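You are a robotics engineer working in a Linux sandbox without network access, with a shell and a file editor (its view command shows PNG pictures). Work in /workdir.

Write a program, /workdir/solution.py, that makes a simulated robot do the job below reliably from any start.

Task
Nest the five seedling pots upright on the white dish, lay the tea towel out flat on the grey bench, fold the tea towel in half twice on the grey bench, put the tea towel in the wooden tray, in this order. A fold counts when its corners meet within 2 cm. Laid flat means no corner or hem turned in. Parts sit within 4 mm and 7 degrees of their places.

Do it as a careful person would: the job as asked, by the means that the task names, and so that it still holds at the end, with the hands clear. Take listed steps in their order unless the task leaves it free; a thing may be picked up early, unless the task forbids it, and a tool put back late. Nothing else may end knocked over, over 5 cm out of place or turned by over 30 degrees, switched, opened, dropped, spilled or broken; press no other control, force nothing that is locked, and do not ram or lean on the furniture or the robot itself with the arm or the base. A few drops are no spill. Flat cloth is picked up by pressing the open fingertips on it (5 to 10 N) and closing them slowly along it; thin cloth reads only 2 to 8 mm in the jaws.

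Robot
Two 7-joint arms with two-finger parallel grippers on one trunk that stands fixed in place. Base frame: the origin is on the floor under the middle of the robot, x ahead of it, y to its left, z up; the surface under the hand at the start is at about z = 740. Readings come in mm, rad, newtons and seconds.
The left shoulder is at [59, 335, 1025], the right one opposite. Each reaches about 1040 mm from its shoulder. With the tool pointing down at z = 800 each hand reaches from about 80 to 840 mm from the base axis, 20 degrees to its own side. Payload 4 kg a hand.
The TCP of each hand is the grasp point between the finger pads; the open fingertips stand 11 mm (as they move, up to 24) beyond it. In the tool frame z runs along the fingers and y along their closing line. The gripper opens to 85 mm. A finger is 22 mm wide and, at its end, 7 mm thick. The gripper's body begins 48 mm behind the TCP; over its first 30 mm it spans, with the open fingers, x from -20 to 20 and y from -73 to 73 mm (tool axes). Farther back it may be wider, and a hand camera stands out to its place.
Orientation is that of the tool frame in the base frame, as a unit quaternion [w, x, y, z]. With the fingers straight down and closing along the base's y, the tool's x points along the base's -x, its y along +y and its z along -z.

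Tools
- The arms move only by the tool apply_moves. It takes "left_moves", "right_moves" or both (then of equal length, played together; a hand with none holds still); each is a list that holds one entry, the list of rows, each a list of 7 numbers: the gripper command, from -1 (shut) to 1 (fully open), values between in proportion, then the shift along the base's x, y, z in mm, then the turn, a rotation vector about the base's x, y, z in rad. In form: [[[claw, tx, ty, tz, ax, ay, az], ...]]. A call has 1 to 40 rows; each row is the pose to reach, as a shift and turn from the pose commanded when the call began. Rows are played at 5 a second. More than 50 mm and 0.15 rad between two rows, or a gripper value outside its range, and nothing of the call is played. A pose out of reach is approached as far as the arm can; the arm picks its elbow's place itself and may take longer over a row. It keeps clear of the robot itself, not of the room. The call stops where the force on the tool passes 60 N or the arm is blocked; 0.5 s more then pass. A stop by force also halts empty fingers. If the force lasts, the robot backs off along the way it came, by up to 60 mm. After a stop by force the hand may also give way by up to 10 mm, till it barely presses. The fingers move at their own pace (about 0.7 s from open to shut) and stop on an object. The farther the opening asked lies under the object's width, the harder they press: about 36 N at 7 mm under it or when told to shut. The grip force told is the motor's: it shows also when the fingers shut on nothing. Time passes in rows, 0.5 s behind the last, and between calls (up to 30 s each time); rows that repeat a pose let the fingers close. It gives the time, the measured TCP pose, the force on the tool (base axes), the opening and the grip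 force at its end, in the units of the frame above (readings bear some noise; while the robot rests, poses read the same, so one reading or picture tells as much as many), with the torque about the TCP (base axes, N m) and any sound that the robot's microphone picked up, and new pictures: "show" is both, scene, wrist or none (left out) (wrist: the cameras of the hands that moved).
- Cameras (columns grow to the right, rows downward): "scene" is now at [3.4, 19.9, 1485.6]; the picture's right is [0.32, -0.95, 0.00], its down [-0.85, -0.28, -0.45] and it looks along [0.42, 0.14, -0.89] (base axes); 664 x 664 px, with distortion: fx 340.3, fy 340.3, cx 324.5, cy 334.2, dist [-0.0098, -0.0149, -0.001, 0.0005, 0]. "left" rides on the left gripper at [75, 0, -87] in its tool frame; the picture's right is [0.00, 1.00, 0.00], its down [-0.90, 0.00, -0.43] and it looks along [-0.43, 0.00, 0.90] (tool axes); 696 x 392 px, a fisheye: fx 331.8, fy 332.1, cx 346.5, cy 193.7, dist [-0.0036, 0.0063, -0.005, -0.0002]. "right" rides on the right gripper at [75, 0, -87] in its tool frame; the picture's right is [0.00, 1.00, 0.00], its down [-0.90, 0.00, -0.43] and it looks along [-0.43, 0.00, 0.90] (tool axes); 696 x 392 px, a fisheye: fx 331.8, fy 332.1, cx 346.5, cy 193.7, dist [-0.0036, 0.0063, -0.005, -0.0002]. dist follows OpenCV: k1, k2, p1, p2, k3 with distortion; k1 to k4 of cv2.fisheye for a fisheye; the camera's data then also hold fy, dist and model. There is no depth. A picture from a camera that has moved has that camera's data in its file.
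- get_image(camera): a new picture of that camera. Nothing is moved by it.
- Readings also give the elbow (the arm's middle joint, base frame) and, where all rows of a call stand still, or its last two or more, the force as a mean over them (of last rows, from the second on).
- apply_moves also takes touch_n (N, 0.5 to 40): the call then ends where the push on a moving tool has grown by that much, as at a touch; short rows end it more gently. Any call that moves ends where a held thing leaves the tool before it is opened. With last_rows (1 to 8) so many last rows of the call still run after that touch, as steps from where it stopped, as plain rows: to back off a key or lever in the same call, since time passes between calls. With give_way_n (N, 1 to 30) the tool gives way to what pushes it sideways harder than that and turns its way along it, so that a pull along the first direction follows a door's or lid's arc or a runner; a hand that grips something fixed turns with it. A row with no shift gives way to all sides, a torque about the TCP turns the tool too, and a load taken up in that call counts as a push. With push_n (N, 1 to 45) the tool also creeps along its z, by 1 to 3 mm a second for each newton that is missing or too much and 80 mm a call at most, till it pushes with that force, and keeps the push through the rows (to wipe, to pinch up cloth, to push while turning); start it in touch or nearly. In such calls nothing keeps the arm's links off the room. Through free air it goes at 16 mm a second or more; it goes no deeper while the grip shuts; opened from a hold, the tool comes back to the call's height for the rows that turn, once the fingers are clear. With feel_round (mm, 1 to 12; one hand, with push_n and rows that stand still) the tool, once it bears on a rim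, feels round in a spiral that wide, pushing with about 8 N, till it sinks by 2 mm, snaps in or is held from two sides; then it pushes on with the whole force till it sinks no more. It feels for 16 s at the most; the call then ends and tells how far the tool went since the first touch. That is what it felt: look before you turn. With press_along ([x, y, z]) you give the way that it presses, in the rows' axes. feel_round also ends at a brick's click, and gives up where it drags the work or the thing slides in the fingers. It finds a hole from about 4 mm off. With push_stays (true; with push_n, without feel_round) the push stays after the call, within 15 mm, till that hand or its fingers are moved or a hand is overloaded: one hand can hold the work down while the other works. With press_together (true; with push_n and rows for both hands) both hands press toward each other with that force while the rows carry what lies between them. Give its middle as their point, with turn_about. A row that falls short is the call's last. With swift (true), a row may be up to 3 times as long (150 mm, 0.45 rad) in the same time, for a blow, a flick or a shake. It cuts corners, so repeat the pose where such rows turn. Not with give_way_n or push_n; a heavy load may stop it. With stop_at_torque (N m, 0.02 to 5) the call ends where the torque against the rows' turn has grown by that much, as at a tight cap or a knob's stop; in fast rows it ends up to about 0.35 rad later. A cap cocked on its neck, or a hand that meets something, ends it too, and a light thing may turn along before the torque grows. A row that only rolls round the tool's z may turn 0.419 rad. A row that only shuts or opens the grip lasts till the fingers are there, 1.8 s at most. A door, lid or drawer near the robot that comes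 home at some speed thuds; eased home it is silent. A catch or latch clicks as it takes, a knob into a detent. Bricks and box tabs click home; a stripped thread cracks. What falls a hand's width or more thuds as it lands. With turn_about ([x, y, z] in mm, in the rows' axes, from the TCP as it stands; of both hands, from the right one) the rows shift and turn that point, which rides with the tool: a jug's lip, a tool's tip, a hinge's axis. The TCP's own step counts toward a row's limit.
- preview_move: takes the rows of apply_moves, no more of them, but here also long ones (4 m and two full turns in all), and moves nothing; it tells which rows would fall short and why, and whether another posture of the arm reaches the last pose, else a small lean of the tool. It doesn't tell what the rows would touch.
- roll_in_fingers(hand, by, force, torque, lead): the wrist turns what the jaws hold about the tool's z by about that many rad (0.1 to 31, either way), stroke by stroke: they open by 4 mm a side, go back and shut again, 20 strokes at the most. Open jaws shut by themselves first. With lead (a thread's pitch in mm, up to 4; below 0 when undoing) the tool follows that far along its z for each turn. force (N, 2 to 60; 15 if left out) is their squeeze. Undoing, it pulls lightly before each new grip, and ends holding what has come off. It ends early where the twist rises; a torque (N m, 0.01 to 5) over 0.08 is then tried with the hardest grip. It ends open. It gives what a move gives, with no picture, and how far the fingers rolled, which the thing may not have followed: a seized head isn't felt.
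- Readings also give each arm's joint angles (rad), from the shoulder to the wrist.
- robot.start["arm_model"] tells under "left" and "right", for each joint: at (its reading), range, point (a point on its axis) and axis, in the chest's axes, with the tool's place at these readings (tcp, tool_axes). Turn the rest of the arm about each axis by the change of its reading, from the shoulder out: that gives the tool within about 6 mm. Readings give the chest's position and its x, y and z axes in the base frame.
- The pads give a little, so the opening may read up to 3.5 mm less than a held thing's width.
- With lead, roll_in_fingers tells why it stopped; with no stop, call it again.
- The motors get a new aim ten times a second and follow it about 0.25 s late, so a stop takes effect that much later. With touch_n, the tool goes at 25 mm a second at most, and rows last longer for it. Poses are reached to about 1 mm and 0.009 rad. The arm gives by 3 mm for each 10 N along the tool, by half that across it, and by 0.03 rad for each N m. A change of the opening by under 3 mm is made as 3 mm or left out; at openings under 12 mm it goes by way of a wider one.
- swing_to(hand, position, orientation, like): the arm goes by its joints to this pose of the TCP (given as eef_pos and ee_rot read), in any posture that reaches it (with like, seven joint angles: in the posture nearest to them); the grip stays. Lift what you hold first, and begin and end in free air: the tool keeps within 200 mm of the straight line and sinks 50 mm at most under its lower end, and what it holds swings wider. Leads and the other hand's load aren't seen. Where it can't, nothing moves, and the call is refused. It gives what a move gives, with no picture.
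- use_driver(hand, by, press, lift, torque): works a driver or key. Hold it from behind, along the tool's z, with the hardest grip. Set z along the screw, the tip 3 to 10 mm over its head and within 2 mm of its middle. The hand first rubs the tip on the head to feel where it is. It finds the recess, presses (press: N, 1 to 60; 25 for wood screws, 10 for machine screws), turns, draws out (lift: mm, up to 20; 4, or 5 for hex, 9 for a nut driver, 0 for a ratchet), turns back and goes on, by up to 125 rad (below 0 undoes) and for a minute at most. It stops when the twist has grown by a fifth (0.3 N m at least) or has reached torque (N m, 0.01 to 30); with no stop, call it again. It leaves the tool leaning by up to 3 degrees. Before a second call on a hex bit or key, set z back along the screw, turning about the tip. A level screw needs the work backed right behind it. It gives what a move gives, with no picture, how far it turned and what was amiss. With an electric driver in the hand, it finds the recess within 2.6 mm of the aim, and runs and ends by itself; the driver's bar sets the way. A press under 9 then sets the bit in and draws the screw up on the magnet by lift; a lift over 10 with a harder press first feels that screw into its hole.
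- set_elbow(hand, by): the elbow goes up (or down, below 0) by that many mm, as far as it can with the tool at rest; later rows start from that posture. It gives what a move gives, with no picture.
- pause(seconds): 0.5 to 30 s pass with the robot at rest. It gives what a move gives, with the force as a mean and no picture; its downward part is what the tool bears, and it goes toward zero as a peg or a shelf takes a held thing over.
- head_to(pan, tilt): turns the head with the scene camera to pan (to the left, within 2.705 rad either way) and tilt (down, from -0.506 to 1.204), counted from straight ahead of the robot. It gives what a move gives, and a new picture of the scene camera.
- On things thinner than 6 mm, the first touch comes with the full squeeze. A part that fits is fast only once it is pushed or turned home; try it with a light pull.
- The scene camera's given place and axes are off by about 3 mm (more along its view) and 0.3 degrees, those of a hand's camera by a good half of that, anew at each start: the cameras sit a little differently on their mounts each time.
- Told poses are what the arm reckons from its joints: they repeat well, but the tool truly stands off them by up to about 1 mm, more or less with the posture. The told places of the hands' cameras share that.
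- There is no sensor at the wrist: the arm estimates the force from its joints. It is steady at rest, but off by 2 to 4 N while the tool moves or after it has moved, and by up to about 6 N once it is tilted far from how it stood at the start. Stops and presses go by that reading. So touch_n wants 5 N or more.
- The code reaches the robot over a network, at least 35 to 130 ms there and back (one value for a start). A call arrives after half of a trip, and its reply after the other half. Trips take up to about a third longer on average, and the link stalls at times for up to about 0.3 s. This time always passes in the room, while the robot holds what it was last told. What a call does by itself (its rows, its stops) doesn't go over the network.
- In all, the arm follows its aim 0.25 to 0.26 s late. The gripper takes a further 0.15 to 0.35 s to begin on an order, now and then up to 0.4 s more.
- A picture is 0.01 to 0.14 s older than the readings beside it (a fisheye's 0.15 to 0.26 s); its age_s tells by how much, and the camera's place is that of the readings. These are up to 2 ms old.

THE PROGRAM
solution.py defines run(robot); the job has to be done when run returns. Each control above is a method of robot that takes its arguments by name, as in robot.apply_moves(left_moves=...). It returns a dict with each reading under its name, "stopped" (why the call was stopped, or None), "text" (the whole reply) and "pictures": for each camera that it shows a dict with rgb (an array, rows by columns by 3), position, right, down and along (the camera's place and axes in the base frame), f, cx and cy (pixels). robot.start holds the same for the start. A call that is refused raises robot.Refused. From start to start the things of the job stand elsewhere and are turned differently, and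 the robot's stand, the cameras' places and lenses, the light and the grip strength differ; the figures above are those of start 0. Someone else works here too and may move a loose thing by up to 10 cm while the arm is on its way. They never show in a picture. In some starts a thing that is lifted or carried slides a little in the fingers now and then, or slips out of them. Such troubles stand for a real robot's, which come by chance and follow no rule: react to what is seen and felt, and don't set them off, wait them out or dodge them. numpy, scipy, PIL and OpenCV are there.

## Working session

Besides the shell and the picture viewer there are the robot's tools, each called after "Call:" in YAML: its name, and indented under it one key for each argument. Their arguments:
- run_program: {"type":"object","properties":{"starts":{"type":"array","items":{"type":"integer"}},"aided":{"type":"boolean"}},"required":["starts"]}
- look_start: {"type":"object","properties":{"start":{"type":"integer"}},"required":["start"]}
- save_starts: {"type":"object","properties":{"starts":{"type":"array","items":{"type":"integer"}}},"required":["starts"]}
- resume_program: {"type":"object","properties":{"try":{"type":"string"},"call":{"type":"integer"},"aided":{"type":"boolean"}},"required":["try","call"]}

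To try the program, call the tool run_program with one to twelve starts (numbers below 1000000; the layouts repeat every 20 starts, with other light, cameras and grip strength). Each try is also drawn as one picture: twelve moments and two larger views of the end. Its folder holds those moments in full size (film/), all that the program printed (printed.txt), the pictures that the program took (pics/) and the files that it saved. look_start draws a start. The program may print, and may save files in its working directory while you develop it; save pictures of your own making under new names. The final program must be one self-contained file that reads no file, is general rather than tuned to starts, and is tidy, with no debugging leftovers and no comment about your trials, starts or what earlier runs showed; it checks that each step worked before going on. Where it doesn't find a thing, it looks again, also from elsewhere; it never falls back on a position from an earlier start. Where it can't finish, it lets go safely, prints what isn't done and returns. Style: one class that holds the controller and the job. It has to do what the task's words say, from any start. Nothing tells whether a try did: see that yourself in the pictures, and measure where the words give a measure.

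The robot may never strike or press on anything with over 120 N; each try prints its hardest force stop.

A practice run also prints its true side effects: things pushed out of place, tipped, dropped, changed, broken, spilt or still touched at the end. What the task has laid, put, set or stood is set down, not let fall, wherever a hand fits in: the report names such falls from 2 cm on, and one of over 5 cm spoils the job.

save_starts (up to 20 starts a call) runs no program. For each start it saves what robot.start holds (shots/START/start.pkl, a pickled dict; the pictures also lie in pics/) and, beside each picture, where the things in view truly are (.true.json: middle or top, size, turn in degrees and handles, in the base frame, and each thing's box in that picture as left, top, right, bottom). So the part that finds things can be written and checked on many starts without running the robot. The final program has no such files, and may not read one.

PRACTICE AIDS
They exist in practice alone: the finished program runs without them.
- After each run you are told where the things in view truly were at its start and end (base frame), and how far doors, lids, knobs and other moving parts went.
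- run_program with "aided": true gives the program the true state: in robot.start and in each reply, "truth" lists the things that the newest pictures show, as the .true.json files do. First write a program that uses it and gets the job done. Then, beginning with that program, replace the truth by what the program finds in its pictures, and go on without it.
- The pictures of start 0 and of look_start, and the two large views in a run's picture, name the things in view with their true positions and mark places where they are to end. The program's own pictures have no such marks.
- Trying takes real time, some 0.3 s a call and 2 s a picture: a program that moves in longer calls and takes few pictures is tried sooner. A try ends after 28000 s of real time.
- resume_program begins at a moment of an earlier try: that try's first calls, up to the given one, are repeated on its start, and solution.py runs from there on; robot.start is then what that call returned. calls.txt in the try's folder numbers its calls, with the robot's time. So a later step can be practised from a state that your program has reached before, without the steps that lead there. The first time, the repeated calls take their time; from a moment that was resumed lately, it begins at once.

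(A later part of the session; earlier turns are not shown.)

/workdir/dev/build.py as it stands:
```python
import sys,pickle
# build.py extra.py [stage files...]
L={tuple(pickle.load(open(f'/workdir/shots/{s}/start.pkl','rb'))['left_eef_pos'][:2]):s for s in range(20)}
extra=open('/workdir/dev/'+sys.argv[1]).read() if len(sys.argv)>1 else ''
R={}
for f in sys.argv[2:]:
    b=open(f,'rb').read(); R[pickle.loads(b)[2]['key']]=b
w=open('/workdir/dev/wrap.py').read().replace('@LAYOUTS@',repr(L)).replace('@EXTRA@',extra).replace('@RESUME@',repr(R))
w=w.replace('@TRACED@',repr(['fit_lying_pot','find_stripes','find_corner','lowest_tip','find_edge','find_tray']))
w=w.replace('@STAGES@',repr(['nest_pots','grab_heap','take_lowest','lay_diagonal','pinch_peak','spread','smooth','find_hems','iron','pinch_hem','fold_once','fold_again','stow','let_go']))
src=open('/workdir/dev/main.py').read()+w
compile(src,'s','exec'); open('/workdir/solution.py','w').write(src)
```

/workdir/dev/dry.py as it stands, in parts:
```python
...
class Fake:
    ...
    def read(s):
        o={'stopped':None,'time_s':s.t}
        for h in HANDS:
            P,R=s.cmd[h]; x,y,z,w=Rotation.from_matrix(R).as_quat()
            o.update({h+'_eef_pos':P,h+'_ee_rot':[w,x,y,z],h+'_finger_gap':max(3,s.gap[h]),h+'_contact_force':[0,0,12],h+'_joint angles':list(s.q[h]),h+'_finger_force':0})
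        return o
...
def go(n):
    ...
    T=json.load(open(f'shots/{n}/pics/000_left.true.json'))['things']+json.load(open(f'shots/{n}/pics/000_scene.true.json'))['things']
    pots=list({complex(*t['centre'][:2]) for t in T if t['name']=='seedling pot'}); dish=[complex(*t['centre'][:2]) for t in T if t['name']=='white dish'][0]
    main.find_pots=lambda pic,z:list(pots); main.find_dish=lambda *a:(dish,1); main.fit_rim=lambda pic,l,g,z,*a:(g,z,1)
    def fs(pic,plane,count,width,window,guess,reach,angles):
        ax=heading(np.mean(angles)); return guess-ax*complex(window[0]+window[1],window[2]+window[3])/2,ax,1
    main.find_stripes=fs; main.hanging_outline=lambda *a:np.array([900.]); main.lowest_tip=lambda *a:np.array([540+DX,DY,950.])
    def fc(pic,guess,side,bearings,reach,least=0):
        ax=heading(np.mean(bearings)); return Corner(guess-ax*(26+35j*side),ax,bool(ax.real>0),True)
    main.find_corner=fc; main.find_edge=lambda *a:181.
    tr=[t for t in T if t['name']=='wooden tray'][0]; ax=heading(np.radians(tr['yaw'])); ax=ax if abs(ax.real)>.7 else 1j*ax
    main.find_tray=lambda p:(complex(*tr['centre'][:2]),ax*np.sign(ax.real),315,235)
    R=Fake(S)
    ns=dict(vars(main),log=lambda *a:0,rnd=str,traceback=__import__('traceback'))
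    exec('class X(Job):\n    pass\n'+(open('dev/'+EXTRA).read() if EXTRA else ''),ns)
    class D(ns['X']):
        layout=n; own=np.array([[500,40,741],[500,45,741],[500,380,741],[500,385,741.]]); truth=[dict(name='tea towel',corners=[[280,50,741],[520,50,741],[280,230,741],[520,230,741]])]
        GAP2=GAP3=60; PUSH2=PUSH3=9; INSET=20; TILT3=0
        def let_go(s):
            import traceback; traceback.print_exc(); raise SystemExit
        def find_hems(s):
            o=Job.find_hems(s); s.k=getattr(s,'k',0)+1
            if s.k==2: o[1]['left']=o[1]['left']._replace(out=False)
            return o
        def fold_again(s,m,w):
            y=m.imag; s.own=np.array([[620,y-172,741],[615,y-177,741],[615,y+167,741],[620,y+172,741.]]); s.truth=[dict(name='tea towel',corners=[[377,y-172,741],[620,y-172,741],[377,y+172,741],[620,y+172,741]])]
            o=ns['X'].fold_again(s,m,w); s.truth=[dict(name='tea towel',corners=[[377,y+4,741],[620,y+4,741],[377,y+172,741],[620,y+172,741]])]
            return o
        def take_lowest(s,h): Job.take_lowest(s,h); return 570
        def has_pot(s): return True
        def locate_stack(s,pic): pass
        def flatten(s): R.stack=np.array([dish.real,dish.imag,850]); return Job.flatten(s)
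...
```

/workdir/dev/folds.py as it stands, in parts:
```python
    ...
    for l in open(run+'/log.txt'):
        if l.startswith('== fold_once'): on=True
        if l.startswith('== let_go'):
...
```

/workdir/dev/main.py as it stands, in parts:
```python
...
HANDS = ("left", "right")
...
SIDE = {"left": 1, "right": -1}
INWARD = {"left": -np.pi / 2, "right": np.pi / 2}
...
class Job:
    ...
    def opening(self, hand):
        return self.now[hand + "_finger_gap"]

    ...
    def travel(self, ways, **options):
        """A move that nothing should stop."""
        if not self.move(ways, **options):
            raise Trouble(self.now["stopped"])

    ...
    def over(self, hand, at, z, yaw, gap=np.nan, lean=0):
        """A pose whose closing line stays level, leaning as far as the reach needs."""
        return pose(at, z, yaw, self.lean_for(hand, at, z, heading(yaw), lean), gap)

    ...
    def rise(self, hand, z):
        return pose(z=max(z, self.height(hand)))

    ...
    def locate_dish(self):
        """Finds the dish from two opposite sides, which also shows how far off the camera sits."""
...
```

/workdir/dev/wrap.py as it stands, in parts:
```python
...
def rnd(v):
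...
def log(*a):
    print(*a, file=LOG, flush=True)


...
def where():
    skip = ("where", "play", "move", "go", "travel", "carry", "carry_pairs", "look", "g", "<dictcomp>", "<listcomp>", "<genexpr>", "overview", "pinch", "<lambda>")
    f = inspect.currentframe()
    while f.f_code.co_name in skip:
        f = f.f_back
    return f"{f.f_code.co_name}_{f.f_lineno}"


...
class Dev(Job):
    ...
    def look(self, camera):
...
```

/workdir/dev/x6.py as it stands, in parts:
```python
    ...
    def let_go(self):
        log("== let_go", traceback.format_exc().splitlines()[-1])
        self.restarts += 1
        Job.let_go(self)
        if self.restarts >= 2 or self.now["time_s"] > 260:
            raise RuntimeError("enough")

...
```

```bash
cd /workdir; cat > dev/x7.py <<'E'
    ORDER = [0, 2, 3, 4, 8, 9, 10, 11, 12, 13, 15, 19, 14, 17, 1, 5, 6, 7, 16, 18]
    index = property(lambda s: s.ORDER.index(s.layout))
    GAP2 = property(lambda s: (40, 46)[s.index % 2])
    LEAN2 = property(lambda s: (1.1, 1.1, 0.5)[s.index % 3])
    restarts = 0
    watch = False

    def c(self):
        return self.own[:, 0] + 1j * self.own[:, 1]

    def nest_pots(self):
        self.locate_dish()

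    def check(self, good, complaint):
        f = __import__("sys")._getframe(1).f_locals
        log("CHECK", good, complaint, *[f"{k} {rnd(list(f[k].values()) if isinstance(f[k], dict) else f[k])}" for k in ("quality", "end", "first", "reach", "left", "right") if k in f])

    def carry_pairs(self, pairs, **options):
        Job.carry_pairs(self, pairs, **options)
        if self.watch:
            self.look("scene")

    def shake_out(self, half, roll):
        self.look("scene")
        Job.shake_out(self, half, roll)
        self.look("scene")

    def settle(self, *a):
        if self.index // 2 % 2:
            Job.settle(self, *a)

    def let_go(self):
        log("== let_go", traceback.format_exc().splitlines()[-1])
        self.restarts += 1
        self.watch = False
        Job.let_go(self)
        if self.restarts >= 3 or self.now["time_s"] > 290:
            raise RuntimeError("enough")

    def fold_once(self, hems):
        log("== fold_once")
        self.watch = True
        return Job.fold_once(self, hems)

    def survey_half(self, crease, white):
        log("== survey_half")
        for dx in (320, 40):
            self.travel({hand: [self.rise(hand, 900), self.over(hand, crease + dx + 205j * SIDE[hand], 915, INWARD[hand], 85)] for hand in HANDS}, hold=1)
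            self.look("left"), self.look("right")
        places = Job.survey_half(self, crease, white)
        c = self.c()
        top, bottom = (sorted(c[k], key=lambda p: p.imag) for k in (([1, 2], [0, 3]) if white else ([0, 3], [1, 2])))
        log("RES1 settle", self.index // 2 % 2, "white", white, rnd(np.array(top) - bottom), "top", rnd(top), "pinch off", rnd(places["left"].imag - c.imag.mean()))
        order = [int(np.flatnonzero(c == p)[0]) for p in (top[1], bottom[1], bottom[0], top[0])]
        self.order = order
        return places

    def shut(self, hands, *a, **k):
        Job.shut(self, hands, *a, **k)
        if self.watch:
            log("SHUT", self.opening("left"), self.opening("right"))
            self.look("left"), self.look("right")

    def survey_quarter(self, hand, middle, axis, white, z):
        log("== survey_quarter", hand)
        side = 1j * axis * SIDE[hand]
        for dx in (170, -50):
            self.travel({hand: [self.rise(hand, 900), self.over(hand, middle + dx * axis + 20 * side, 915, np.angle(-side), 85)]}, hold=1)
            self.look(hand)
        out = Job.survey_quarter(self, hand, middle, axis, white, z)
        c = self.c()[self.order]
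        log("RES2" if hand == "left" else "RES3", self.GAP2, self.LEAN2, "spread", rnd(abs(c[:, None] - c).max()), rnd((c - c[0]) / axis), "z", self.own[self.order, 2],
            "corner", rnd((c[0] - middle) / axis), "crease", rnd((out[0] - middle) / axis), rnd(out[1] / axis))
        return out
E
python - <<'E'
s=open('/workdir/dev/dry.py').read()
i=s.index("        def fold_again(s,m,w):"); j=s.index("        def take_lowest")
s=s[:i]+"""        def survey_half(s,m,w):
            y=m.imag; s.own=np.array([[620,y-172,741],[615,y-177,741],[615,y+167,741],[620,y+172,741.]])
            return ns['X'].survey_half(s,m,w)
"""+s[j:]
s=s.replace("GAP2=GAP3=60; PUSH2=PUSH3=9; INSET=20; TILT3=0","LEAN2=1.1").replace("s.k==2","s.k==1")
s=s.replace("main.find_corner=fc;","main.stripe_reach=lambda *a:np.array([1.,1.]); main.find_corner=fc;")
open('/workdir/dev/dry.py','w').write(s)
s=open('/workdir/dev/build.py').read()
s=s.replace("'iron',","")
open('/workdir/dev/build.py','w').write(s)
s=open('/workdir/dev/wrap.py').read()
s=s.replace('"pinch", "<lambda>")','"pinch", "<lambda>", "press", "press_in_line")')
open('/workdir/dev/wrap.py','w').write(s)
E
(python dev/dry.py x7.py 8 > /tmp/d8.txt 2>&1 &) ; time python dev/dry.py x7.py 1; sleep 5; cat /tmp/d8.txt
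```

```text
1 time 295
    ('survey_half', 50, 'stack') -27.31
8 time 292
    ('press_in_line', 968, 'clash upper/fore') -5.15
    ('fold_again', 982, 'clash upper/fore') -13.85
    ('fold_again', 984, 'clash upper/fore') -7.45
    ('stow', 1021, 'clash upper/fore') -2.07
real	0m4.446s
user	0m4.171s
sys	0m0.214s
```

```bash
cd /workdir; for s in 5 14 19; do python dev/dry.py x7.py $s; done; python dev/build.py x7.py
```

```text
5 time 295
    ('hang', 814, 'clash camera/camera') -19.8
    ('stow', 1023, 'clash back/camera') -17.78
    ('stow', 1025, 'clash back/camera') -17.74
    ('leave_line', 972, 'clash back/camera') -17.77
14 time 291
    ('survey_half', 50, 'stack') -26.92
    ('stow', 1021, 'clash back/camera') -16.74
    ('stow', 1021, 'clash fore/fore') 1.54
    ('stow', 1023, 'clash fore/fore') 0.28
    ('stow', 1023, 'clash back/camera') -6.81
    ('stow', 1025, 'clash back/camera') -7.47
    ('leave_line', 972, 'clash back/camera') -7.38
    ('leave_line', 973, 'clash back/camera') -11.05
19 time 297
    ('hang', 814, 'clash camera/camera') -20.0
    ('stow', 1021, 'clash back/camera') -5.28
    ('stow', 1021, 'clash fore/fore') -3.3
    ('stow', 1023, 'clash back/camera') 2.91
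    ('stow', 1025, 'clash back/camera') 4.93
    ('leave_line', 972, 'clash back/camera') 3.02
    ('leave_line', 973, 'clash back/camera') -10.45
```

Call:
run_program:
  starts: [0,2,3,4,8,9,10,11,12,13,15,19]
  aided: true

```text
start 0: the program ran to its end; ended at 304 s after 171 calls; force stops 0; side effects: none; picture: runs/019_start0/film.png
truly, at the start (base frame, mm): white dish middle [507.0, 508.0, 746.0], turned -81.0 degrees; seedling pot middle [267.0, 610.0, 768.0], turned -66.0 degrees; seedling pot middle [284.0, 511.0, 768.0], turned -86.0 degrees; seedling pot middle [356.0, 599.0, 768.0], turned -85.0 degrees; seedling pot middle [401.0, 497.0, 768.0], turned -69.0 degrees; seedling pot middle [490.0, 595.0, 768.0], turned -90.0 degrees; tea towel middle [448.0, 157.0, 766.0], its own corners [[466.0, 305.0, 741.0], [388.0, 156.0, 743.0], [527.0, 67.0, 741.0], [435.0, 152.0, 816.0]], 20% lying open; grey bench top [580.0, 180.0, 740.0], turned 90.0 degrees; linen tray top [392.0, -193.0, 746.0], turned -81.0 degrees; wooden tray middle [392.0, -193.0, 755.0], turned -81.0 degrees
truly, at the end (base frame, mm): white dish middle [507.0, 508.0, 746.0], turned -81.0 degrees; seedling pot middle [267.0, 610.0, 768.0], turned -66.0 degrees; seedling pot middle [323.0, 527.0, 764.0], turned -86.0 degrees; seedling pot middle [356.0, 599.0, 768.0], turned -85.0 degrees; seedling pot middle [401.0, 497.0, 768.0], turned -69.0 degrees; seedling pot middle [490.0, 595.0, 768.0], turned -90.0 degrees; tea towel middle [332.0, -173.0, 757.0], its own corners [[354.0, -49.0, 741.0], [488.0, -97.0, 747.0], [496.0, -105.0, 748.0], [208.0, -38.0, 741.0]], 36% lying open; grey bench top [580.0, 180.0, 740.0], turned 90.0 degrees; linen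 tray top [392.0, -193.0, 746.0], turned -81.0 degrees

start 2: the program ran to its end; ended at 323 s after 173 calls; force stops 0; side effects: none; picture: runs/019_start2/film.png
truly, at the start (base frame, mm): white dish middle [516.0, 462.0, 746.0], turned -72.0 degrees; seedling pot middle [278.0, 589.0, 768.0], turned -87.0 degrees; seedling pot middle [291.0, 503.0, 768.0], turned -110.0 degrees; seedling pot middle [407.0, 607.0, 768.0], turned -84.0 degrees; seedling pot middle [382.0, 470.0, 768.0], turned -76.0 degrees; seedling pot middle [490.0, 595.0, 768.0], turned -90.0 degrees; tea towel middle [448.0, 157.0, 766.0], its own corners [[466.0, 305.0, 741.0], [388.0, 156.0, 743.0], [527.0, 67.0, 741.0], [435.0, 152.0, 816.0]], 20% lying open; grey bench top [580.0, 180.0, 740.0], turned 90.0 degrees; linen tray top [477.0, -170.0, 746.0], turned -72.0 degrees; wooden tray middle [477.0, -170.0, 755.0], turned -72.0 degrees
truly, at the end (base frame, mm): white dish middle [516.0, 462.0, 746.0], turned -72.0 degrees; seedling pot middle [278.0, 589.0, 768.0], turned -87.0 degrees; seedling pot middle [319.0, 524.0, 768.0], turned -107.0 degrees; seedling pot middle [407.0, 607.0, 768.0], turned -84.0 degrees; seedling pot middle [382.0, 470.0, 768.0], turned -76.0 degrees; seedling pot middle [490.0, 595.0, 768.0], turned -90.0 degrees; tea towel middle [482.0, -171.0, 754.0], its own corners [[538.0, -49.0, 747.0], [549.0, -62.0, 747.0], [593.0, -71.0, 747.0], [555.0, -39.0, 747.0]], 27% lying open; grey bench top [580.0, 180.0, 740.0], turned 90.0 degrees; linen tray top [477.0, -170.0, 746.0], turned -72.0 degrees

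start 3: the program ran to its end; ended at 318 s after 173 calls; force stops 0; side effects: none; picture: runs/019_start3/film.png
truly, at the start (base frame, mm): white dish middle [514.0, 488.0, 746.0], turned -100.0 degrees; seedling pot middle [300.0, 631.0, 768.0], turned -81.0 degrees; seedling pot middle [278.0, 513.0, 768.0], turned -97.0 degrees; seedling pot middle [401.0, 613.0, 768.0], turned -110.0 degrees; seedling pot middle [380.0, 501.0, 768.0], turned -79.0 degrees; seedling pot middle [483.0, 583.0, 768.0], turned -88.0 degrees; tea towel middle [448.0, 157.0, 766.0], its own corners [[466.0, 305.0, 741.0], [388.0, 156.0, 743.0], [527.0, 67.0, 741.0], [435.0, 152.0, 816.0]], 20% lying open; grey bench top [580.0, 180.0, 740.0], turned 90.0 degrees; linen tray top [470.0, -206.0, 746.0], turned -68.0 degrees; wooden tray middle [470.0, -206.0, 755.0], turned -68.0 degrees
truly, at the end (base frame, mm): white dish middle [514.0, 488.0, 746.0], turned -100.0 degrees; seedling pot middle [300.0, 631.0, 768.0], turned -81.0 degrees; seedling pot middle [306.0, 548.0, 764.0], turned -56.0 degrees; seedling pot middle [401.0, 613.0, 768.0], turned -110.0 degrees; seedling pot middle [380.0, 501.0, 768.0], turned -79.0 degrees; seedling pot middle [483.0, 583.0, 768.0], turned -88.0 degrees; tea towel middle [468.0, -203.0, 751.0], its own corners [[546.0, -79.0, 747.0], [543.0, -121.0, 747.0], [554.0, -92.0, 749.0], [541.0, -79.0, 748.0]], 26% lying open; grey bench top [580.0, 180.0, 740.0], turned 90.0 degrees; linen tray top [470.0, -206.0, 746.0], turned -68.0 degrees; wooden tray middle [470.0, -206.0, 755.0], turned -68.0 degrees

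start 4: the program ran to its end; ended at 438 s after 243 calls; force stops 0; side effects: none; picture: runs/019_start4/film.png
truly, at the start (base frame, mm): white dish middle [510.0, 474.0, 746.0], turned -116.0 degrees; seedling pot middle [275.0, 618.0, 768.0], turned -79.0 degrees; seedling pot middle [282.0, 508.0, 768.0], turned -96.0 degrees; seedling pot middle [380.0, 598.0, 768.0], turned -64.0 degrees; seedling pot middle [407.0, 502.0, 768.0], turned -88.0 degrees; seedling pot middle [480.0, 590.0, 768.0], turned -127.0 degrees; tea towel middle [448.0, 157.0, 766.0], its own corners [[466.0, 305.0, 741.0], [388.0, 156.0, 743.0], [527.0, 67.0, 741.0], [435.0, 152.0, 816.0]], 20% lying open; grey bench top [580.0, 180.0, 740.0], turned 90.0 degrees; linen tray top [413.0, -221.0, 746.0], turned -112.0 degrees; wooden tray middle [413.0, -221.0, 755.0], turned -112.0 degrees
truly, at the end (base frame, mm): white dish middle [510.0, 474.0, 746.0], turned -116.0 degrees; seedling pot middle [275.0, 618.0, 768.0], turned -79.0 degrees; seedling pot middle [311.0, 530.0, 764.0], turned -97.0 degrees; seedling pot middle [380.0, 598.0, 768.0], turned -64.0 degrees; seedling pot middle [407.0, 502.0, 768.0], turned -88.0 degrees; seedling pot middle [480.0, 590.0, 768.0], turned -127.0 degrees; tea towel middle [377.0, -164.0, 759.0], its own corners [[555.0, -196.0, 747.0], [359.0, 6.0, 741.0], [433.0, -99.0, 741.0], [552.0, -190.0, 747.0]], 34% lying open; grey bench top [580.0, 180.0, 740.0], turned 90.0 degrees; linen tray top [413.0, -221.0, 746.0], turned -112.0 degrees; wooden tray middle [413.0, -221.0, 755.0], turned -112.0 degrees
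Starting the towel again: the towel slipped out

start 8: the program ran to its end; ended at 434 s after 234 calls; force stops 0; side effects: none; picture: runs/019_start8/film.png
truly, at the start (base frame, mm): white dish middle [498.0, 548.0, 746.0], turned -69.0 degrees; seedling pot middle [263.0, 690.0, 768.0], turned -88.0 degrees; seedling pot middle [290.0, 597.0, 768.0], turned -92.0 degrees; seedling pot middle [373.0, 691.0, 768.0], turned -118.0 degrees; seedling pot middle [388.0, 593.0, 768.0], turned -86.0 degrees; seedling pot middle [487.0, 679.0, 768.0], turned -88.0 degrees; tea towel middle [448.0, 257.0, 766.0], its own corners [[466.0, 405.0, 741.0], [388.0, 256.0, 743.0], [527.0, 167.0, 741.0], [435.0, 252.0, 816.0]], 20% lying open; grey bench top [580.0, 280.0, 740.0], turned 90.0 degrees; linen tray top [422.0, -31.0, 746.0], turned -75.0 degrees; wooden tray middle [422.0, -31.0, 755.0], turned -75.0 degrees
truly, at the end (base frame, mm): white dish middle [501.0, 566.0, 746.0], turned -75.0 degrees; seedling pot middle [263.0, 690.0, 768.0], turned -88.0 degrees; seedling pot middle [306.0, 617.0, 768.0], turned -79.0 degrees; seedling pot middle [373.0, 691.0, 768.0], turned -118.0 degrees; seedling pot middle [388.0, 593.0, 768.0], turned -86.0 degrees; seedling pot middle [487.0, 679.0, 768.0], turned -88.0 degrees; tea towel middle [502.0, 336.0, 744.0], its own corners [[299.0, 185.0, 767.0], [679.0, 144.0, 744.0], [761.0, 481.0, 741.0], [351.0, 463.0, 742.0]], 73% lying open; grey bench top [580.0, 280.0, 740.0], turned 90.0 degrees; linen tray top [422.0, -31.0, 746.0], turned -75.0 degrees
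Starting the towel again: a place is out of reach
Starting the towel again: both hems of the towel are out of shape
   job.work()
    ~~~~~~~~^^
  File "solution.py", line 1077, in work
    self.handle_towel()
    ~~~~~~~~~~~~~~~~~^^
  File "solution.py", line 1070, in handle_towel
    self.let_go()
    ~~~~~~~~~~~^^
  File "solution.py", line 1218, in let_go
    raise RuntimeError("enough")
RuntimeError: enough

start 9: the program ran to its end; ended at 431 s after 225 calls; force stops 0; side effects: none; picture: runs/019_start9/film.png
truly, at the start (base frame, mm): white dish middle [508.0, 472.0, 746.0], turned -96.0 degrees; seedling pot middle [273.0, 582.0, 768.0], turned -109.0 degrees; seedling pot middle [290.0, 500.0, 768.0], turned -90.0 degrees; seedling pot middle [376.0, 601.0, 768.0], turned -86.0 degrees; seedling pot middle [377.0, 475.0, 768.0], turned -80.0 degrees; seedling pot middle [480.0, 598.0, 768.0], turned -95.0 degrees; tea towel middle [448.0, 157.0, 766.0], its own corners [[466.0, 305.0, 741.0], [388.0, 156.0, 743.0], [527.0, 67.0, 741.0], [435.0, 152.0, 816.0]], 20% lying open; grey bench top [580.0, 180.0, 740.0], turned 90.0 degrees; linen tray top [414.0, -227.0, 746.0], turned -103.0 degrees; wooden tray middle [414.0, -227.0, 755.0], turned -103.0 degrees
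truly, at the end (base frame, mm): white dish middle [508.0, 472.0, 746.0], turned -96.0 degrees; seedling pot middle [273.0, 582.0, 768.0], turned -109.0 degrees; seedling pot middle [314.0, 518.0, 764.0], turned -79.0 degrees; seedling pot middle [376.0, 601.0, 768.0], turned -86.0 degrees; seedling pot middle [377.0, 475.0, 768.0], turned -80.0 degrees; seedling pot middle [480.0, 598.0, 768.0], turned -95.0 degrees; tea towel middle [401.0, -239.0, 751.0], its own corners [[538.0, -190.0, 749.0], [528.0, -190.0, 747.0], [543.0, -196.0, 749.0], [535.0, -191.0, 750.0]], 25% lying open; grey bench top [580.0, 180.0, 740.0], turned 90.0 degrees; linen tray top [414.0, -227.0, 746.0], turned -103.0 degrees; wooden tray middle [414.0, -227.0, 755.0], turned -103.0 degrees

start 10: the program ran to its end; ended at 311 s after 175 calls; force stops 0; side effects: none; picture: runs/019_start10/film.png
truly, at the start (base frame, mm): white dish middle [512.0, 497.0, 746.0], turned -107.0 degrees; seedling pot middle [297.0, 580.0, 768.0], turned -74.0 degrees; seedling pot middle [281.0, 494.0, 768.0], turned -89.0 degrees; seedling pot middle [401.0, 599.0, 768.0], turned -96.0 degrees; seedling pot middle [391.0, 511.0, 768.0], turned -80.0 degrees; seedling pot middle [490.0, 595.0, 768.0], turned -90.0 degrees; tea towel middle [448.0, 157.0, 766.0], its own corners [[466.0, 305.0, 741.0], [388.0, 157.0, 743.0], [527.0, 68.0, 741.0], [435.0, 153.0, 816.0]], 20% lying open; grey bench top [580.0, 180.0, 740.0], turned 90.0 degrees; linen tray top [407.0, -212.0, 746.0], turned -87.0 degrees; wooden tray middle [407.0, -212.0, 755.0], turned -87.0 degrees
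truly, at the end (base frame, mm): white dish middle [512.0, 497.0, 746.0], turned -107.0 degrees; seedling pot middle [297.0, 580.0, 768.0], turned -74.0 degrees; seedling pot middle [292.0, 521.0, 768.0], turned -77.0 degrees; seedling pot middle [401.0, 599.0, 768.0], turned -96.0 degrees; seedling pot middle [391.0, 511.0, 768.0], turned -80.0 degrees; seedling pot middle [490.0, 595.0, 768.0], turned -90.0 degrees; tea towel middle [368.0, -189.0, 758.0], its own corners [[385.0, -94.0, 741.0], [521.0, -167.0, 747.0], [520.0, -135.0, 748.0], [336.0, -36.0, 741.0]], 34% lying open; grey bench top [580.0, 180.0, 740.0], turned 90.0 degrees; linen tray top [406.0, -212.0, 746.0], turned -87.0 degrees; wooden tray middle [406.0, -212.0, 755.0], turned -87.0 degrees

start 11: the program ran to its end; ended at 297 s after 160 calls; force stops 0; side effects: none; picture: runs/019_start11/film.png
truly, at the start (base frame, mm): white dish middle [511.0, 464.0, 746.0], turned -113.0 degrees; seedling pot middle [295.0, 610.0, 768.0], turned -65.0 degrees; seedling pot middle [288.0, 516.0, 768.0], turned -103.0 degrees; seedling pot middle [414.0, 623.0, 768.0], turned -96.0 degrees; seedling pot middle [381.0, 491.0, 768.0], turned -104.0 degrees; seedling pot middle [490.0, 595.0, 768.0], turned -90.0 degrees; tea towel middle [448.0, 157.0, 766.0], its own corners [[466.0, 305.0, 741.0], [388.0, 156.0, 743.0], [527.0, 67.0, 741.0], [435.0, 152.0, 816.0]], 20% lying open; grey bench top [580.0, 180.0, 740.0], turned 90.0 degrees; linen tray top [454.0, -158.0, 746.0], turned -114.0 degrees; wooden tray middle [454.0, -158.0, 755.0], turned -114.0 degrees
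truly, at the end (base frame, mm): white dish middle [511.0, 464.0, 746.0], turned -113.0 degrees; seedling pot middle [295.0, 610.0, 768.0], turned -65.0 degrees; seedling pot middle [299.0, 531.0, 768.0], turned -90.0 degrees; seedling pot middle [414.0, 623.0, 768.0], turned -96.0 degrees; seedling pot middle [381.0, 491.0, 768.0], turned -104.0 degrees; seedling pot middle [490.0, 595.0, 768.0], turned -90.0 degrees; tea towel middle [517.0, 227.0, 762.0], its own corners [[624.0, 306.0, 741.0], [560.0, 248.0, 747.0], [380.0, 234.0, 741.0], [581.0, 145.0, 741.0]], 18% lying open; grey bench top [580.0, 180.0, 740.0], turned 90.0 degrees; linen tray top [454.0, -158.0, 746.0], turned -114.0 degrees
Starting the towel again: the towel's second corner does not show
Starting the towel again: the towel's second corner does not show
   job.work()
    ~~~~~~~~^^
  File "solution.py", line 1077, in work
    self.handle_towel()
    ~~~~~~~~~~~~~~~~~^^
  File "solution.py", line 1070, in handle_towel
    self.let_go()
    ~~~~~~~~~~~^^
  File "solution.py", line 1218, in let_go
    raise RuntimeError("enough")
RuntimeError: enough

start 12: the program ran to its end; ended at 335 s after 186 calls; force stops 0; side effects: none; picture: runs/019_start12/film.png
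truly, at the start (base frame, mm): white dish middle [508.0, 472.0, 746.0], turned -90.0 degrees; seedling pot middle [308.0, 633.0, 768.0], turned -78.0 degrees; seedling pot middle [280.0, 522.0, 768.0], turned -65.0 degrees; seedling pot middle [401.0, 580.0, 768.0], turned -93.0 degrees; seedling pot middle [406.0, 486.0, 768.0], turned -83.0 degrees; seedling pot middle [492.0, 583.0, 768.0], turned -102.0 degrees; tea towel middle [448.0, 157.0, 766.0], its own corners [[466.0, 305.0, 741.0], [388.0, 156.0, 743.0], [527.0, 67.0, 741.0], [435.0, 152.0, 816.0]], 20% lying open; grey bench top [580.0, 180.0, 740.0], turned 90.0 degrees; linen tray top [489.0, -127.0, 746.0], turned -79.0 degrees; wooden tray middle [489.0, -127.0, 755.0], turned -79.0 degrees; yellow t-shirt middle [808.0, 74.0, 772.0], its own corners (two of the hem, then the upper outer ends) [[729.0, 70.0, 741.0], [801.0, 78.0, 741.0], [857.0, -24.0, 741.0], [753.0, 151.0, 741.0]], the middle of its top edge [892.0, 52.0, 745.0], 20% lying open
truly, at the end (base frame, mm): white dish middle [508.0, 472.0, 746.0], turned -90.0 degrees; seedling pot middle [308.0, 633.0, 768.0], turned -78.0 degrees; seedling pot middle [291.0, 540.0, 768.0], turned -41.0 degrees; seedling pot middle [401.0, 580.0, 768.0], turned -93.0 degrees; seedling pot middle [406.0, 486.0, 768.0], turned -83.0 degrees; seedling pot middle [492.0, 583.0, 768.0], turned -102.0 degrees; tea towel middle [496.0, -119.0, 751.0], its own corners [[603.0, -14.0, 749.0], [597.0, -14.0, 747.0], [601.0, -35.0, 755.0], [592.0, -24.0, 751.0]], 26% lying open; grey bench top [580.0, 180.0, 740.0], turned 90.0 degrees; linen tray top [489.0, -127.0, 746.0], turned -79.0 degrees

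start 13: the program ran to its end; ended at 355 s after 208 calls; force stops 0; side effects: none; picture: runs/019_start13/film.png
truly, at the start (base frame, mm): white dish middle [506.0, 463.0, 746.0], turned -71.0 degrees; seedling pot middle [268.0, 621.0, 768.0], turned -99.0 degrees; seedling pot middle [285.0, 520.0, 768.0], turned -97.0 degrees; seedling pot middle [380.0, 618.0, 768.0], turned -111.0 degrees; seedling pot middle [387.0, 501.0, 768.0], turned -69.0 degrees; seedling pot middle [483.0, 596.0, 768.0], turned -84.0 degrees; tea towel middle [448.0, 157.0, 766.0], its own corners [[466.0, 305.0, 741.0], [388.0, 157.0, 743.0], [527.0, 68.0, 741.0], [435.0, 153.0, 816.0]], 20% lying open; grey bench top [580.0, 180.0, 740.0], turned 90.0 degrees; linen tray top [454.0, -137.0, 746.0], turned -74.0 degrees; wooden tray middle [454.0, -137.0, 755.0], turned -74.0 degrees
truly, at the end (base frame, mm): white dish middle [506.0, 463.0, 746.0], turned -71.0 degrees; seedling pot middle [268.0, 621.0, 768.0], turned -99.0 degrees; seedling pot middle [291.0, 530.0, 768.0], turned -79.0 degrees; seedling pot middle [380.0, 618.0, 768.0], turned -111.0 degrees; seedling pot middle [387.0, 501.0, 768.0], turned -69.0 degrees; seedling pot middle [483.0, 596.0, 768.0], turned -84.0 degrees; tea towel middle [449.0, -131.0, 750.0], its own corners [[548.0, -14.0, 747.0], [542.0, -16.0, 749.0], [531.0, -19.0, 750.0], [542.0, -32.0, 752.0]], 26% lying open; grey bench top [580.0, 180.0, 740.0], turned 90.0 degrees; linen tray top [454.0, -137.0, 746.0], turned -74.0 degrees

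start 15: the program ran to its end; ended at 378 s after 210 calls; force stops 0; side effects: none; picture: runs/019_start15/film.png
truly, at the start (base frame, mm): white dish middle [509.0, 488.0, 746.0], turned -78.0 degrees; seedling pot middle [255.0, 600.0, 768.0], turned -74.0 degrees; seedling pot middle [280.0, 487.0, 768.0], turned -97.0 degrees; seedling pot middle [369.0, 623.0, 768.0], turned -97.0 degrees; seedling pot middle [392.0, 496.0, 768.0], turned -85.0 degrees; seedling pot middle [481.0, 583.0, 768.0], turned -94.0 degrees; tea towel middle [448.0, 157.0, 766.0], its own corners [[466.0, 305.0, 741.0], [388.0, 156.0, 743.0], [527.0, 67.0, 741.0], [435.0, 152.0, 816.0]], 20% lying open; grey bench top [580.0, 180.0, 740.0], turned 90.0 degrees; linen tray top [487.0, -132.0, 746.0], turned -91.0 degrees; wooden tray middle [487.0, -132.0, 755.0], turned -91.0 degrees
truly, at the end (base frame, mm): white dish middle [509.0, 488.0, 746.0], turned -78.0 degrees; seedling pot middle [255.0, 600.0, 768.0], turned -74.0 degrees; seedling pot middle [316.0, 535.0, 764.0], turned -69.0 degrees; seedling pot middle [369.0, 623.0, 768.0], turned -97.0 degrees; seedling pot middle [392.0, 496.0, 768.0], turned -85.0 degrees; seedling pot middle [481.0, 583.0, 768.0], turned -94.0 degrees; tea towel middle [503.0, 176.0, 744.0], its own corners [[309.0, 383.0, 745.0], [783.0, 240.0, 741.0], [708.0, 167.0, 741.0], [231.0, 109.0, 741.0]], 73% lying open; grey bench top [580.0, 180.0, 740.0], turned 90.0 degrees; linen tray top [487.0, -132.0, 746.0], turned -91.0 degrees
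Starting the towel again: the towel's second corner does not show
Starting the towel again: both hems of the towel are out of shape
   job.work()
    ~~~~~~~~^^
  File "solution.py", line 1077, in work
    self.handle_towel()
    ~~~~~~~~~~~~~~~~~^^
  File "solution.py", line 1070, in handle_towel
    self.let_go()
    ~~~~~~~~~~~^^
  File "solution.py", line 1218, in let_go
    raise RuntimeError("enough")
RuntimeError: enough

start 19: the program ran to its end; ended at 467 s after 246 calls; force stops 0; side effects: none; picture: runs/019_start19/film.png
truly, at the start (base frame, mm): white dish middle [506.0, 476.0, 746.0], turned -85.0 degrees; seedling pot middle [276.0, 634.0, 768.0], turned -127.0 degrees; seedling pot middle [279.0, 493.0, 768.0], turned -100.0 degrees; seedling pot middle [389.0, 590.0, 768.0], turned -86.0 degrees; seedling pot middle [414.0, 478.0, 768.0], turned -83.0 degrees; seedling pot middle [480.0, 592.0, 768.0], turned -93.0 degrees; tea towel middle [448.0, 157.0, 766.0], its own corners [[466.0, 305.0, 741.0], [388.0, 157.0, 743.0], [527.0, 68.0, 741.0], [435.0, 153.0, 816.0]], 20% lying open; grey bench top [580.0, 180.0, 740.0], turned 90.0 degrees; linen tray top [420.0, -229.0, 746.0], turned -116.0 degrees; wooden tray middle [420.0, -229.0, 755.0], turned -116.0 degrees
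truly, at the end (base frame, mm): white dish middle [506.0, 476.0, 746.0], turned -85.0 degrees; seedling pot middle [276.0, 634.0, 768.0], turned -127.0 degrees; seedling pot middle [319.0, 512.0, 764.0], turned -126.0 degrees; seedling pot middle [389.0, 590.0, 768.0], turned -86.0 degrees; seedling pot middle [414.0, 478.0, 768.0], turned -83.0 degrees; seedling pot middle [480.0, 592.0, 768.0], turned -93.0 degrees; tea towel middle [396.0, -185.0, 759.0], its own corners [[553.0, -205.0, 751.0], [450.0, -51.0, 747.0], [482.0, -88.0, 791.0], [552.0, -209.0, 747.0]], 32% lying open; grey bench top [580.0, 180.0, 740.0], turned 90.0 degrees; linen tray top [420.0, -229.0, 746.0], turned -116.0 degrees; wooden tray middle [420.0, -229.0, 755.0], turned -116.0 degrees
Starting the towel again: the towel's second corner does not show
```

```bash
cd /workdir; for r in runs/019_start*; do echo "#### $r"; grep -E "^RES|^SHUT|^CHECK False|== let_go|== spread" $r/log.txt | cut -c1-210; done
```

```text
#### runs/019_start0
== spread(True) after call 75
SHUT 3.2 2.9
RES1 settle 0 white True (-1.0+6.0j, 1.0+1.0j) top (533.0+59.0j, 535.0+403.0j) pinch off 0.25
SHUT 3.2 2.0
CHECK False the corners of the second fold do not meet quality 0.92 end 499.6+274.4j left (45.5, 4.50) right (0.50, 0.50)
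RES2 40 1.1 spread 222.3 (0.0+0.0j, -192.0+112.0j, -86.0-34.0j, -12.0+6.0j) z [741. 741. 741. 741.] corner 129.0+78.2j crease 5.9-89.7j <-1.5
SHUT 6.1 7.5
CHECK False the corners of the second fold do not meet quality 0.83 end 455.4-98.2j left (37.5, 1.50) right (0.50, 0.50)
RES3 40 1.1 spread 295.7 (0.0+0.0j, -273.1+113.4j, -130.9+78.6j, -6.6+9.2j) z [748. 741. 741. 747.] corner 120.3+67.4j crease -0.3-84.5j <-0.9
#### runs/019_start10
== spread(True) after call 76
SHUT 2.5 4.0
RES1 settle 1 white True (2.0+5.0j, 0.0+5.0j) top (536.0+62.0j, 532.0+406.0j) pinch off 0.00
SHUT 3.1 3.1
CHECK False the corners of the second fold do not meet quality 0.91 end 494.7+280.2j left (45.5, 45.5) right (0.50, 1.50)
RES2 40 1.1 spread 200.2 (0.0+0.0j, -165.0+112.0j, -137.0-75.0j, <0.0) z [743. 750. 741. 741.] corner 123.0+79.5j crease 4.9-88.1j <-0.5
SHUT 3.7 4.3
CHECK False the corners of the second fold do not meet quality 0.83 end 480.9-136.5j left (45.5, 45.5) right (-11.5, -10.5)
RES3 40 1.1 spread 226.7 (0.0+0.0j, -177.5+110.3j, -132.2+49.3j, -1.0-32.0j) z [748. 741. 741. 747.] corner 119.1+70.5j crease -1.6-82.5j <-1.2
#### runs/019_start11
== let_go <run_path>.Trouble: the towel's second corner does not show
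== let_go <run_path>.Trouble: the towel's second corner does not show
#### runs/019_start12
== spread(True) after call 92
SHUT 2.4 2.9
RES1 settle 0 white True (6.0+3.0j, 14.0+5.0j) top (537.0+67.0j, 526.0+412.0j) pinch off -0.50
SHUT 4.3 5.2
RES2 40 0.5 spread 13.3 (0.0+0.0j, -4.0+2.0j, 3.0+3.0j, 0.0-10.0j) z [748. 743. 741. 741.] corner 126.0+84.2j crease 2.8-86.3j <-0.9
SHUT 7.6 6.0
RES3 40 0.5 spread 21.4 (0.0+0.0j, -6.7+12.6j, 6.1+20.2j, 0.2+21.4j) z [755. 751. 749. 747.] corner 126.3+66.7j crease 2.0-70.1j <-3.6
#### runs/019_start13
== spread(True) after call 113
SHUT 3.1 2.7
RES1 settle 0 white False (<0.0, 1.0-1.0j) top (536.0+59.0j, 534.0+405.0j) pinch off -0.75
SHUT 6.1 4.0
RES2 46 1.1 spread 9.85 (0.0+0.0j, -6.0+7.0j, -4.0+5.0j, -2.0-2.0j) z [745. 742. 741. 741.] corner 129.0+75.8j crease 4.9-93.9j <-1.3
SHUT 4.8 4.8
RES3 46 1.1 spread 19.0 (0.0+0.0j, -6.9+15.6j, 4.5+15.4j, 10.8+15.6j) z [752. 750. 749. 747.] corner 118.9+74.8j crease 0.1-79.9j <-0.6
#### runs/019_start15
== let_go <run_path>.Trouble: the towel's second corner does not show
== spread(True) after call 175
== let_go <run_path>.Trouble: both hems of the towel are out of shape
#### runs/019_start19
== let_go <run_path>.Trouble: the towel's second corner does not show
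== spread(True) after call 147
SHUT 2.4 2.4
RES1 settle 1 white False (3.0+1.0j, 2.0+5.0j) top (534.0+62.0j, 534.0+408.0j) pinch off -0.50
SHUT 4.1 3.2
CHECK False the corners of the second fold do not meet quality 0.90 end 534.1+282.9j left (28.5, 12.5) right (3.50, 1.50)
RES2 46 0.5 spread 135.3 (0.0+0.0j, -86.0+66.0j, -77.0-69.0j, -26.0-6.0j) z [741. 741. 741. 742.] corner 121.0+86.2j crease 6.8-86.0j <0.1
SHUT 8.0 8.8
CHECK False the corners of the second fold do not meet quality 0.69 end 591.3-226.8j left (45.5, -0.50) right (-7.50, -1.50)
RES3 46 0.5 spread 188.1 (0.0+0.0j, -161.0+91.7j, -115.8+72.9j, 0.9-4.0j) z [751. 747. 791. 747.] corner 119.0+76.0j crease 44.5-86.2j <-3.2
#### runs/019_start2
== spread(True) after call 75
SHUT 4.8 2.7
RES1 settle 0 white True (3.0+10.0j, 0.0+10.0j) top (535.0+61.0j, 534.0+408.0j) pinch off -2.00
SHUT 4.8 7.1
CHECK False the corners of the second fold do not meet quality 0.90 end 510.7+263.3j left (8.50, 21.5) right (7.50, -5.50)
RES2 46 1.1 spread 46.8 (0.0+0.0j, -15.0+31.0j, -35.0+31.0j, -31.0+8.0j) z [741. 741. 741. 741.] corner 143.0+56.5j crease 6.3-93.2j <-0.5
SHUT 4.8 6.5
CHECK False the corners of the second fold do not meet quality 0.90 end 553.2-75.9j left (5.50, 30.5) right (7.50, -0.50)
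RES3 46 1.1 spread 59.2 (0.0+0.0j, -26.4+42.1j, -45.7+37.7j, -39.2+22.0j) z [747. 747. 747. 747.] corner 141.5+52.9j crease 8.0-100.8j <-2.2
#### runs/019_start3
== spread(True) after call 75
SHUT 2.9 3.1
RES1 settle 1 white True (2.0+9.0j, 2.0+6.0j) top (535.0+62.0j, 535.0+406.0j) pinch off -0.75
SHUT 3.1 2.9
RES2 40 0.5 spread 25.2 (0.0+0.0j, -1.0+7.0j, -8.0+9.0j, -5.0-16.0j) z [742. 741. 741. 741.] corner 129.0+79.2j crease 8.7-91.2j <-0.9
SHUT 4.8 9.6
CHECK False the corners of the second fold do not meet quality 0.90 end 513.3-102.1j left (4.50, 12.5) right (-6.50, 1.50)
RES3 40 0.5 spread 42.1 (0.0+0.0j, -7.3+16.9j, -2.7+15.0j, -20.9-22.9j) z [749. 748. 747. 747.] corner 121.5+76.6j crease -1.9-80.9j <-3.7
#### runs/019_start4
== let_go <run_path>.Trouble: the towel slipped out
== spread(True) after call 143
SHUT 2.3 3.6
RES1 settle 1 white False (3.0+1.0j, 1.0+4.0j) top (534.0+58.0j, 533.0+405.0j) pinch off -0.25
SHUT 2.3 3.6
CHECK False the corners of the second fold do not meet quality 0.95 end 529.3+276.2j left (45.5, 9.50) right (0.50, 2.50)
RES2 46 1.1 spread 198.5 (0.0+0.0j, -148.0+105.0j, -124.0-92.0j, -8.0+1.0j) z [741. 741. 741. 741.] corner 125.0+82.2j crease -0.2-88.3j <-2.1
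SHUT 13.7 8.8
CHECK False the corners of the second fold do not meet quality 0.76 end 592.3-205.6j left (45.5, -3.50) right (-0.50, -9.50)
RES3 46 1.1 spread 281.5 (0.0+0.0j, -258.1+112.2j, -149.7+43.2j, -5.1+4.4j) z [747. 741. 741. 747.] corner 125.6+73.9j crease 43.2-77.5j <1.5
#### runs/019_start8
== spread(True) after call 91
== let_go <run_path>.Trouble: a place is out of reach
== spread(True) after call 200
== let_go <run_path>.Trouble: both hems of the towel are out of shape
#### runs/019_start9
== spread(True) after call 73
== spread(False) after call 105
== spread(False) after call 133
SHUT 3.5 2.3
RES1 settle 0 white True (0.0+2.0j, 2.0+6.0j) top (533.0+57.0j, 535.0+404.0j) pinch off 2.50
SHUT 4.3 4.1
RES2 46 0.5 spread 12.4 (0.0+0.0j, -4.0-2.0j, -2.0-3.0j, -3.0-12.0j) z [744. 743. 743. 741.] corner 127.0+84.2j crease 7.8-84.7j <-0.0
SHUT 10.4 8.7
RES3 46 0.5 spread 16.2 (0.0+0.0j, -8.9+3.1j, -6.2+4.8j, -15.9+2.6j) z [749. 750. 749. 747.] corner 126.0+58.1j crease -7.6-99.2j <-4.1
```

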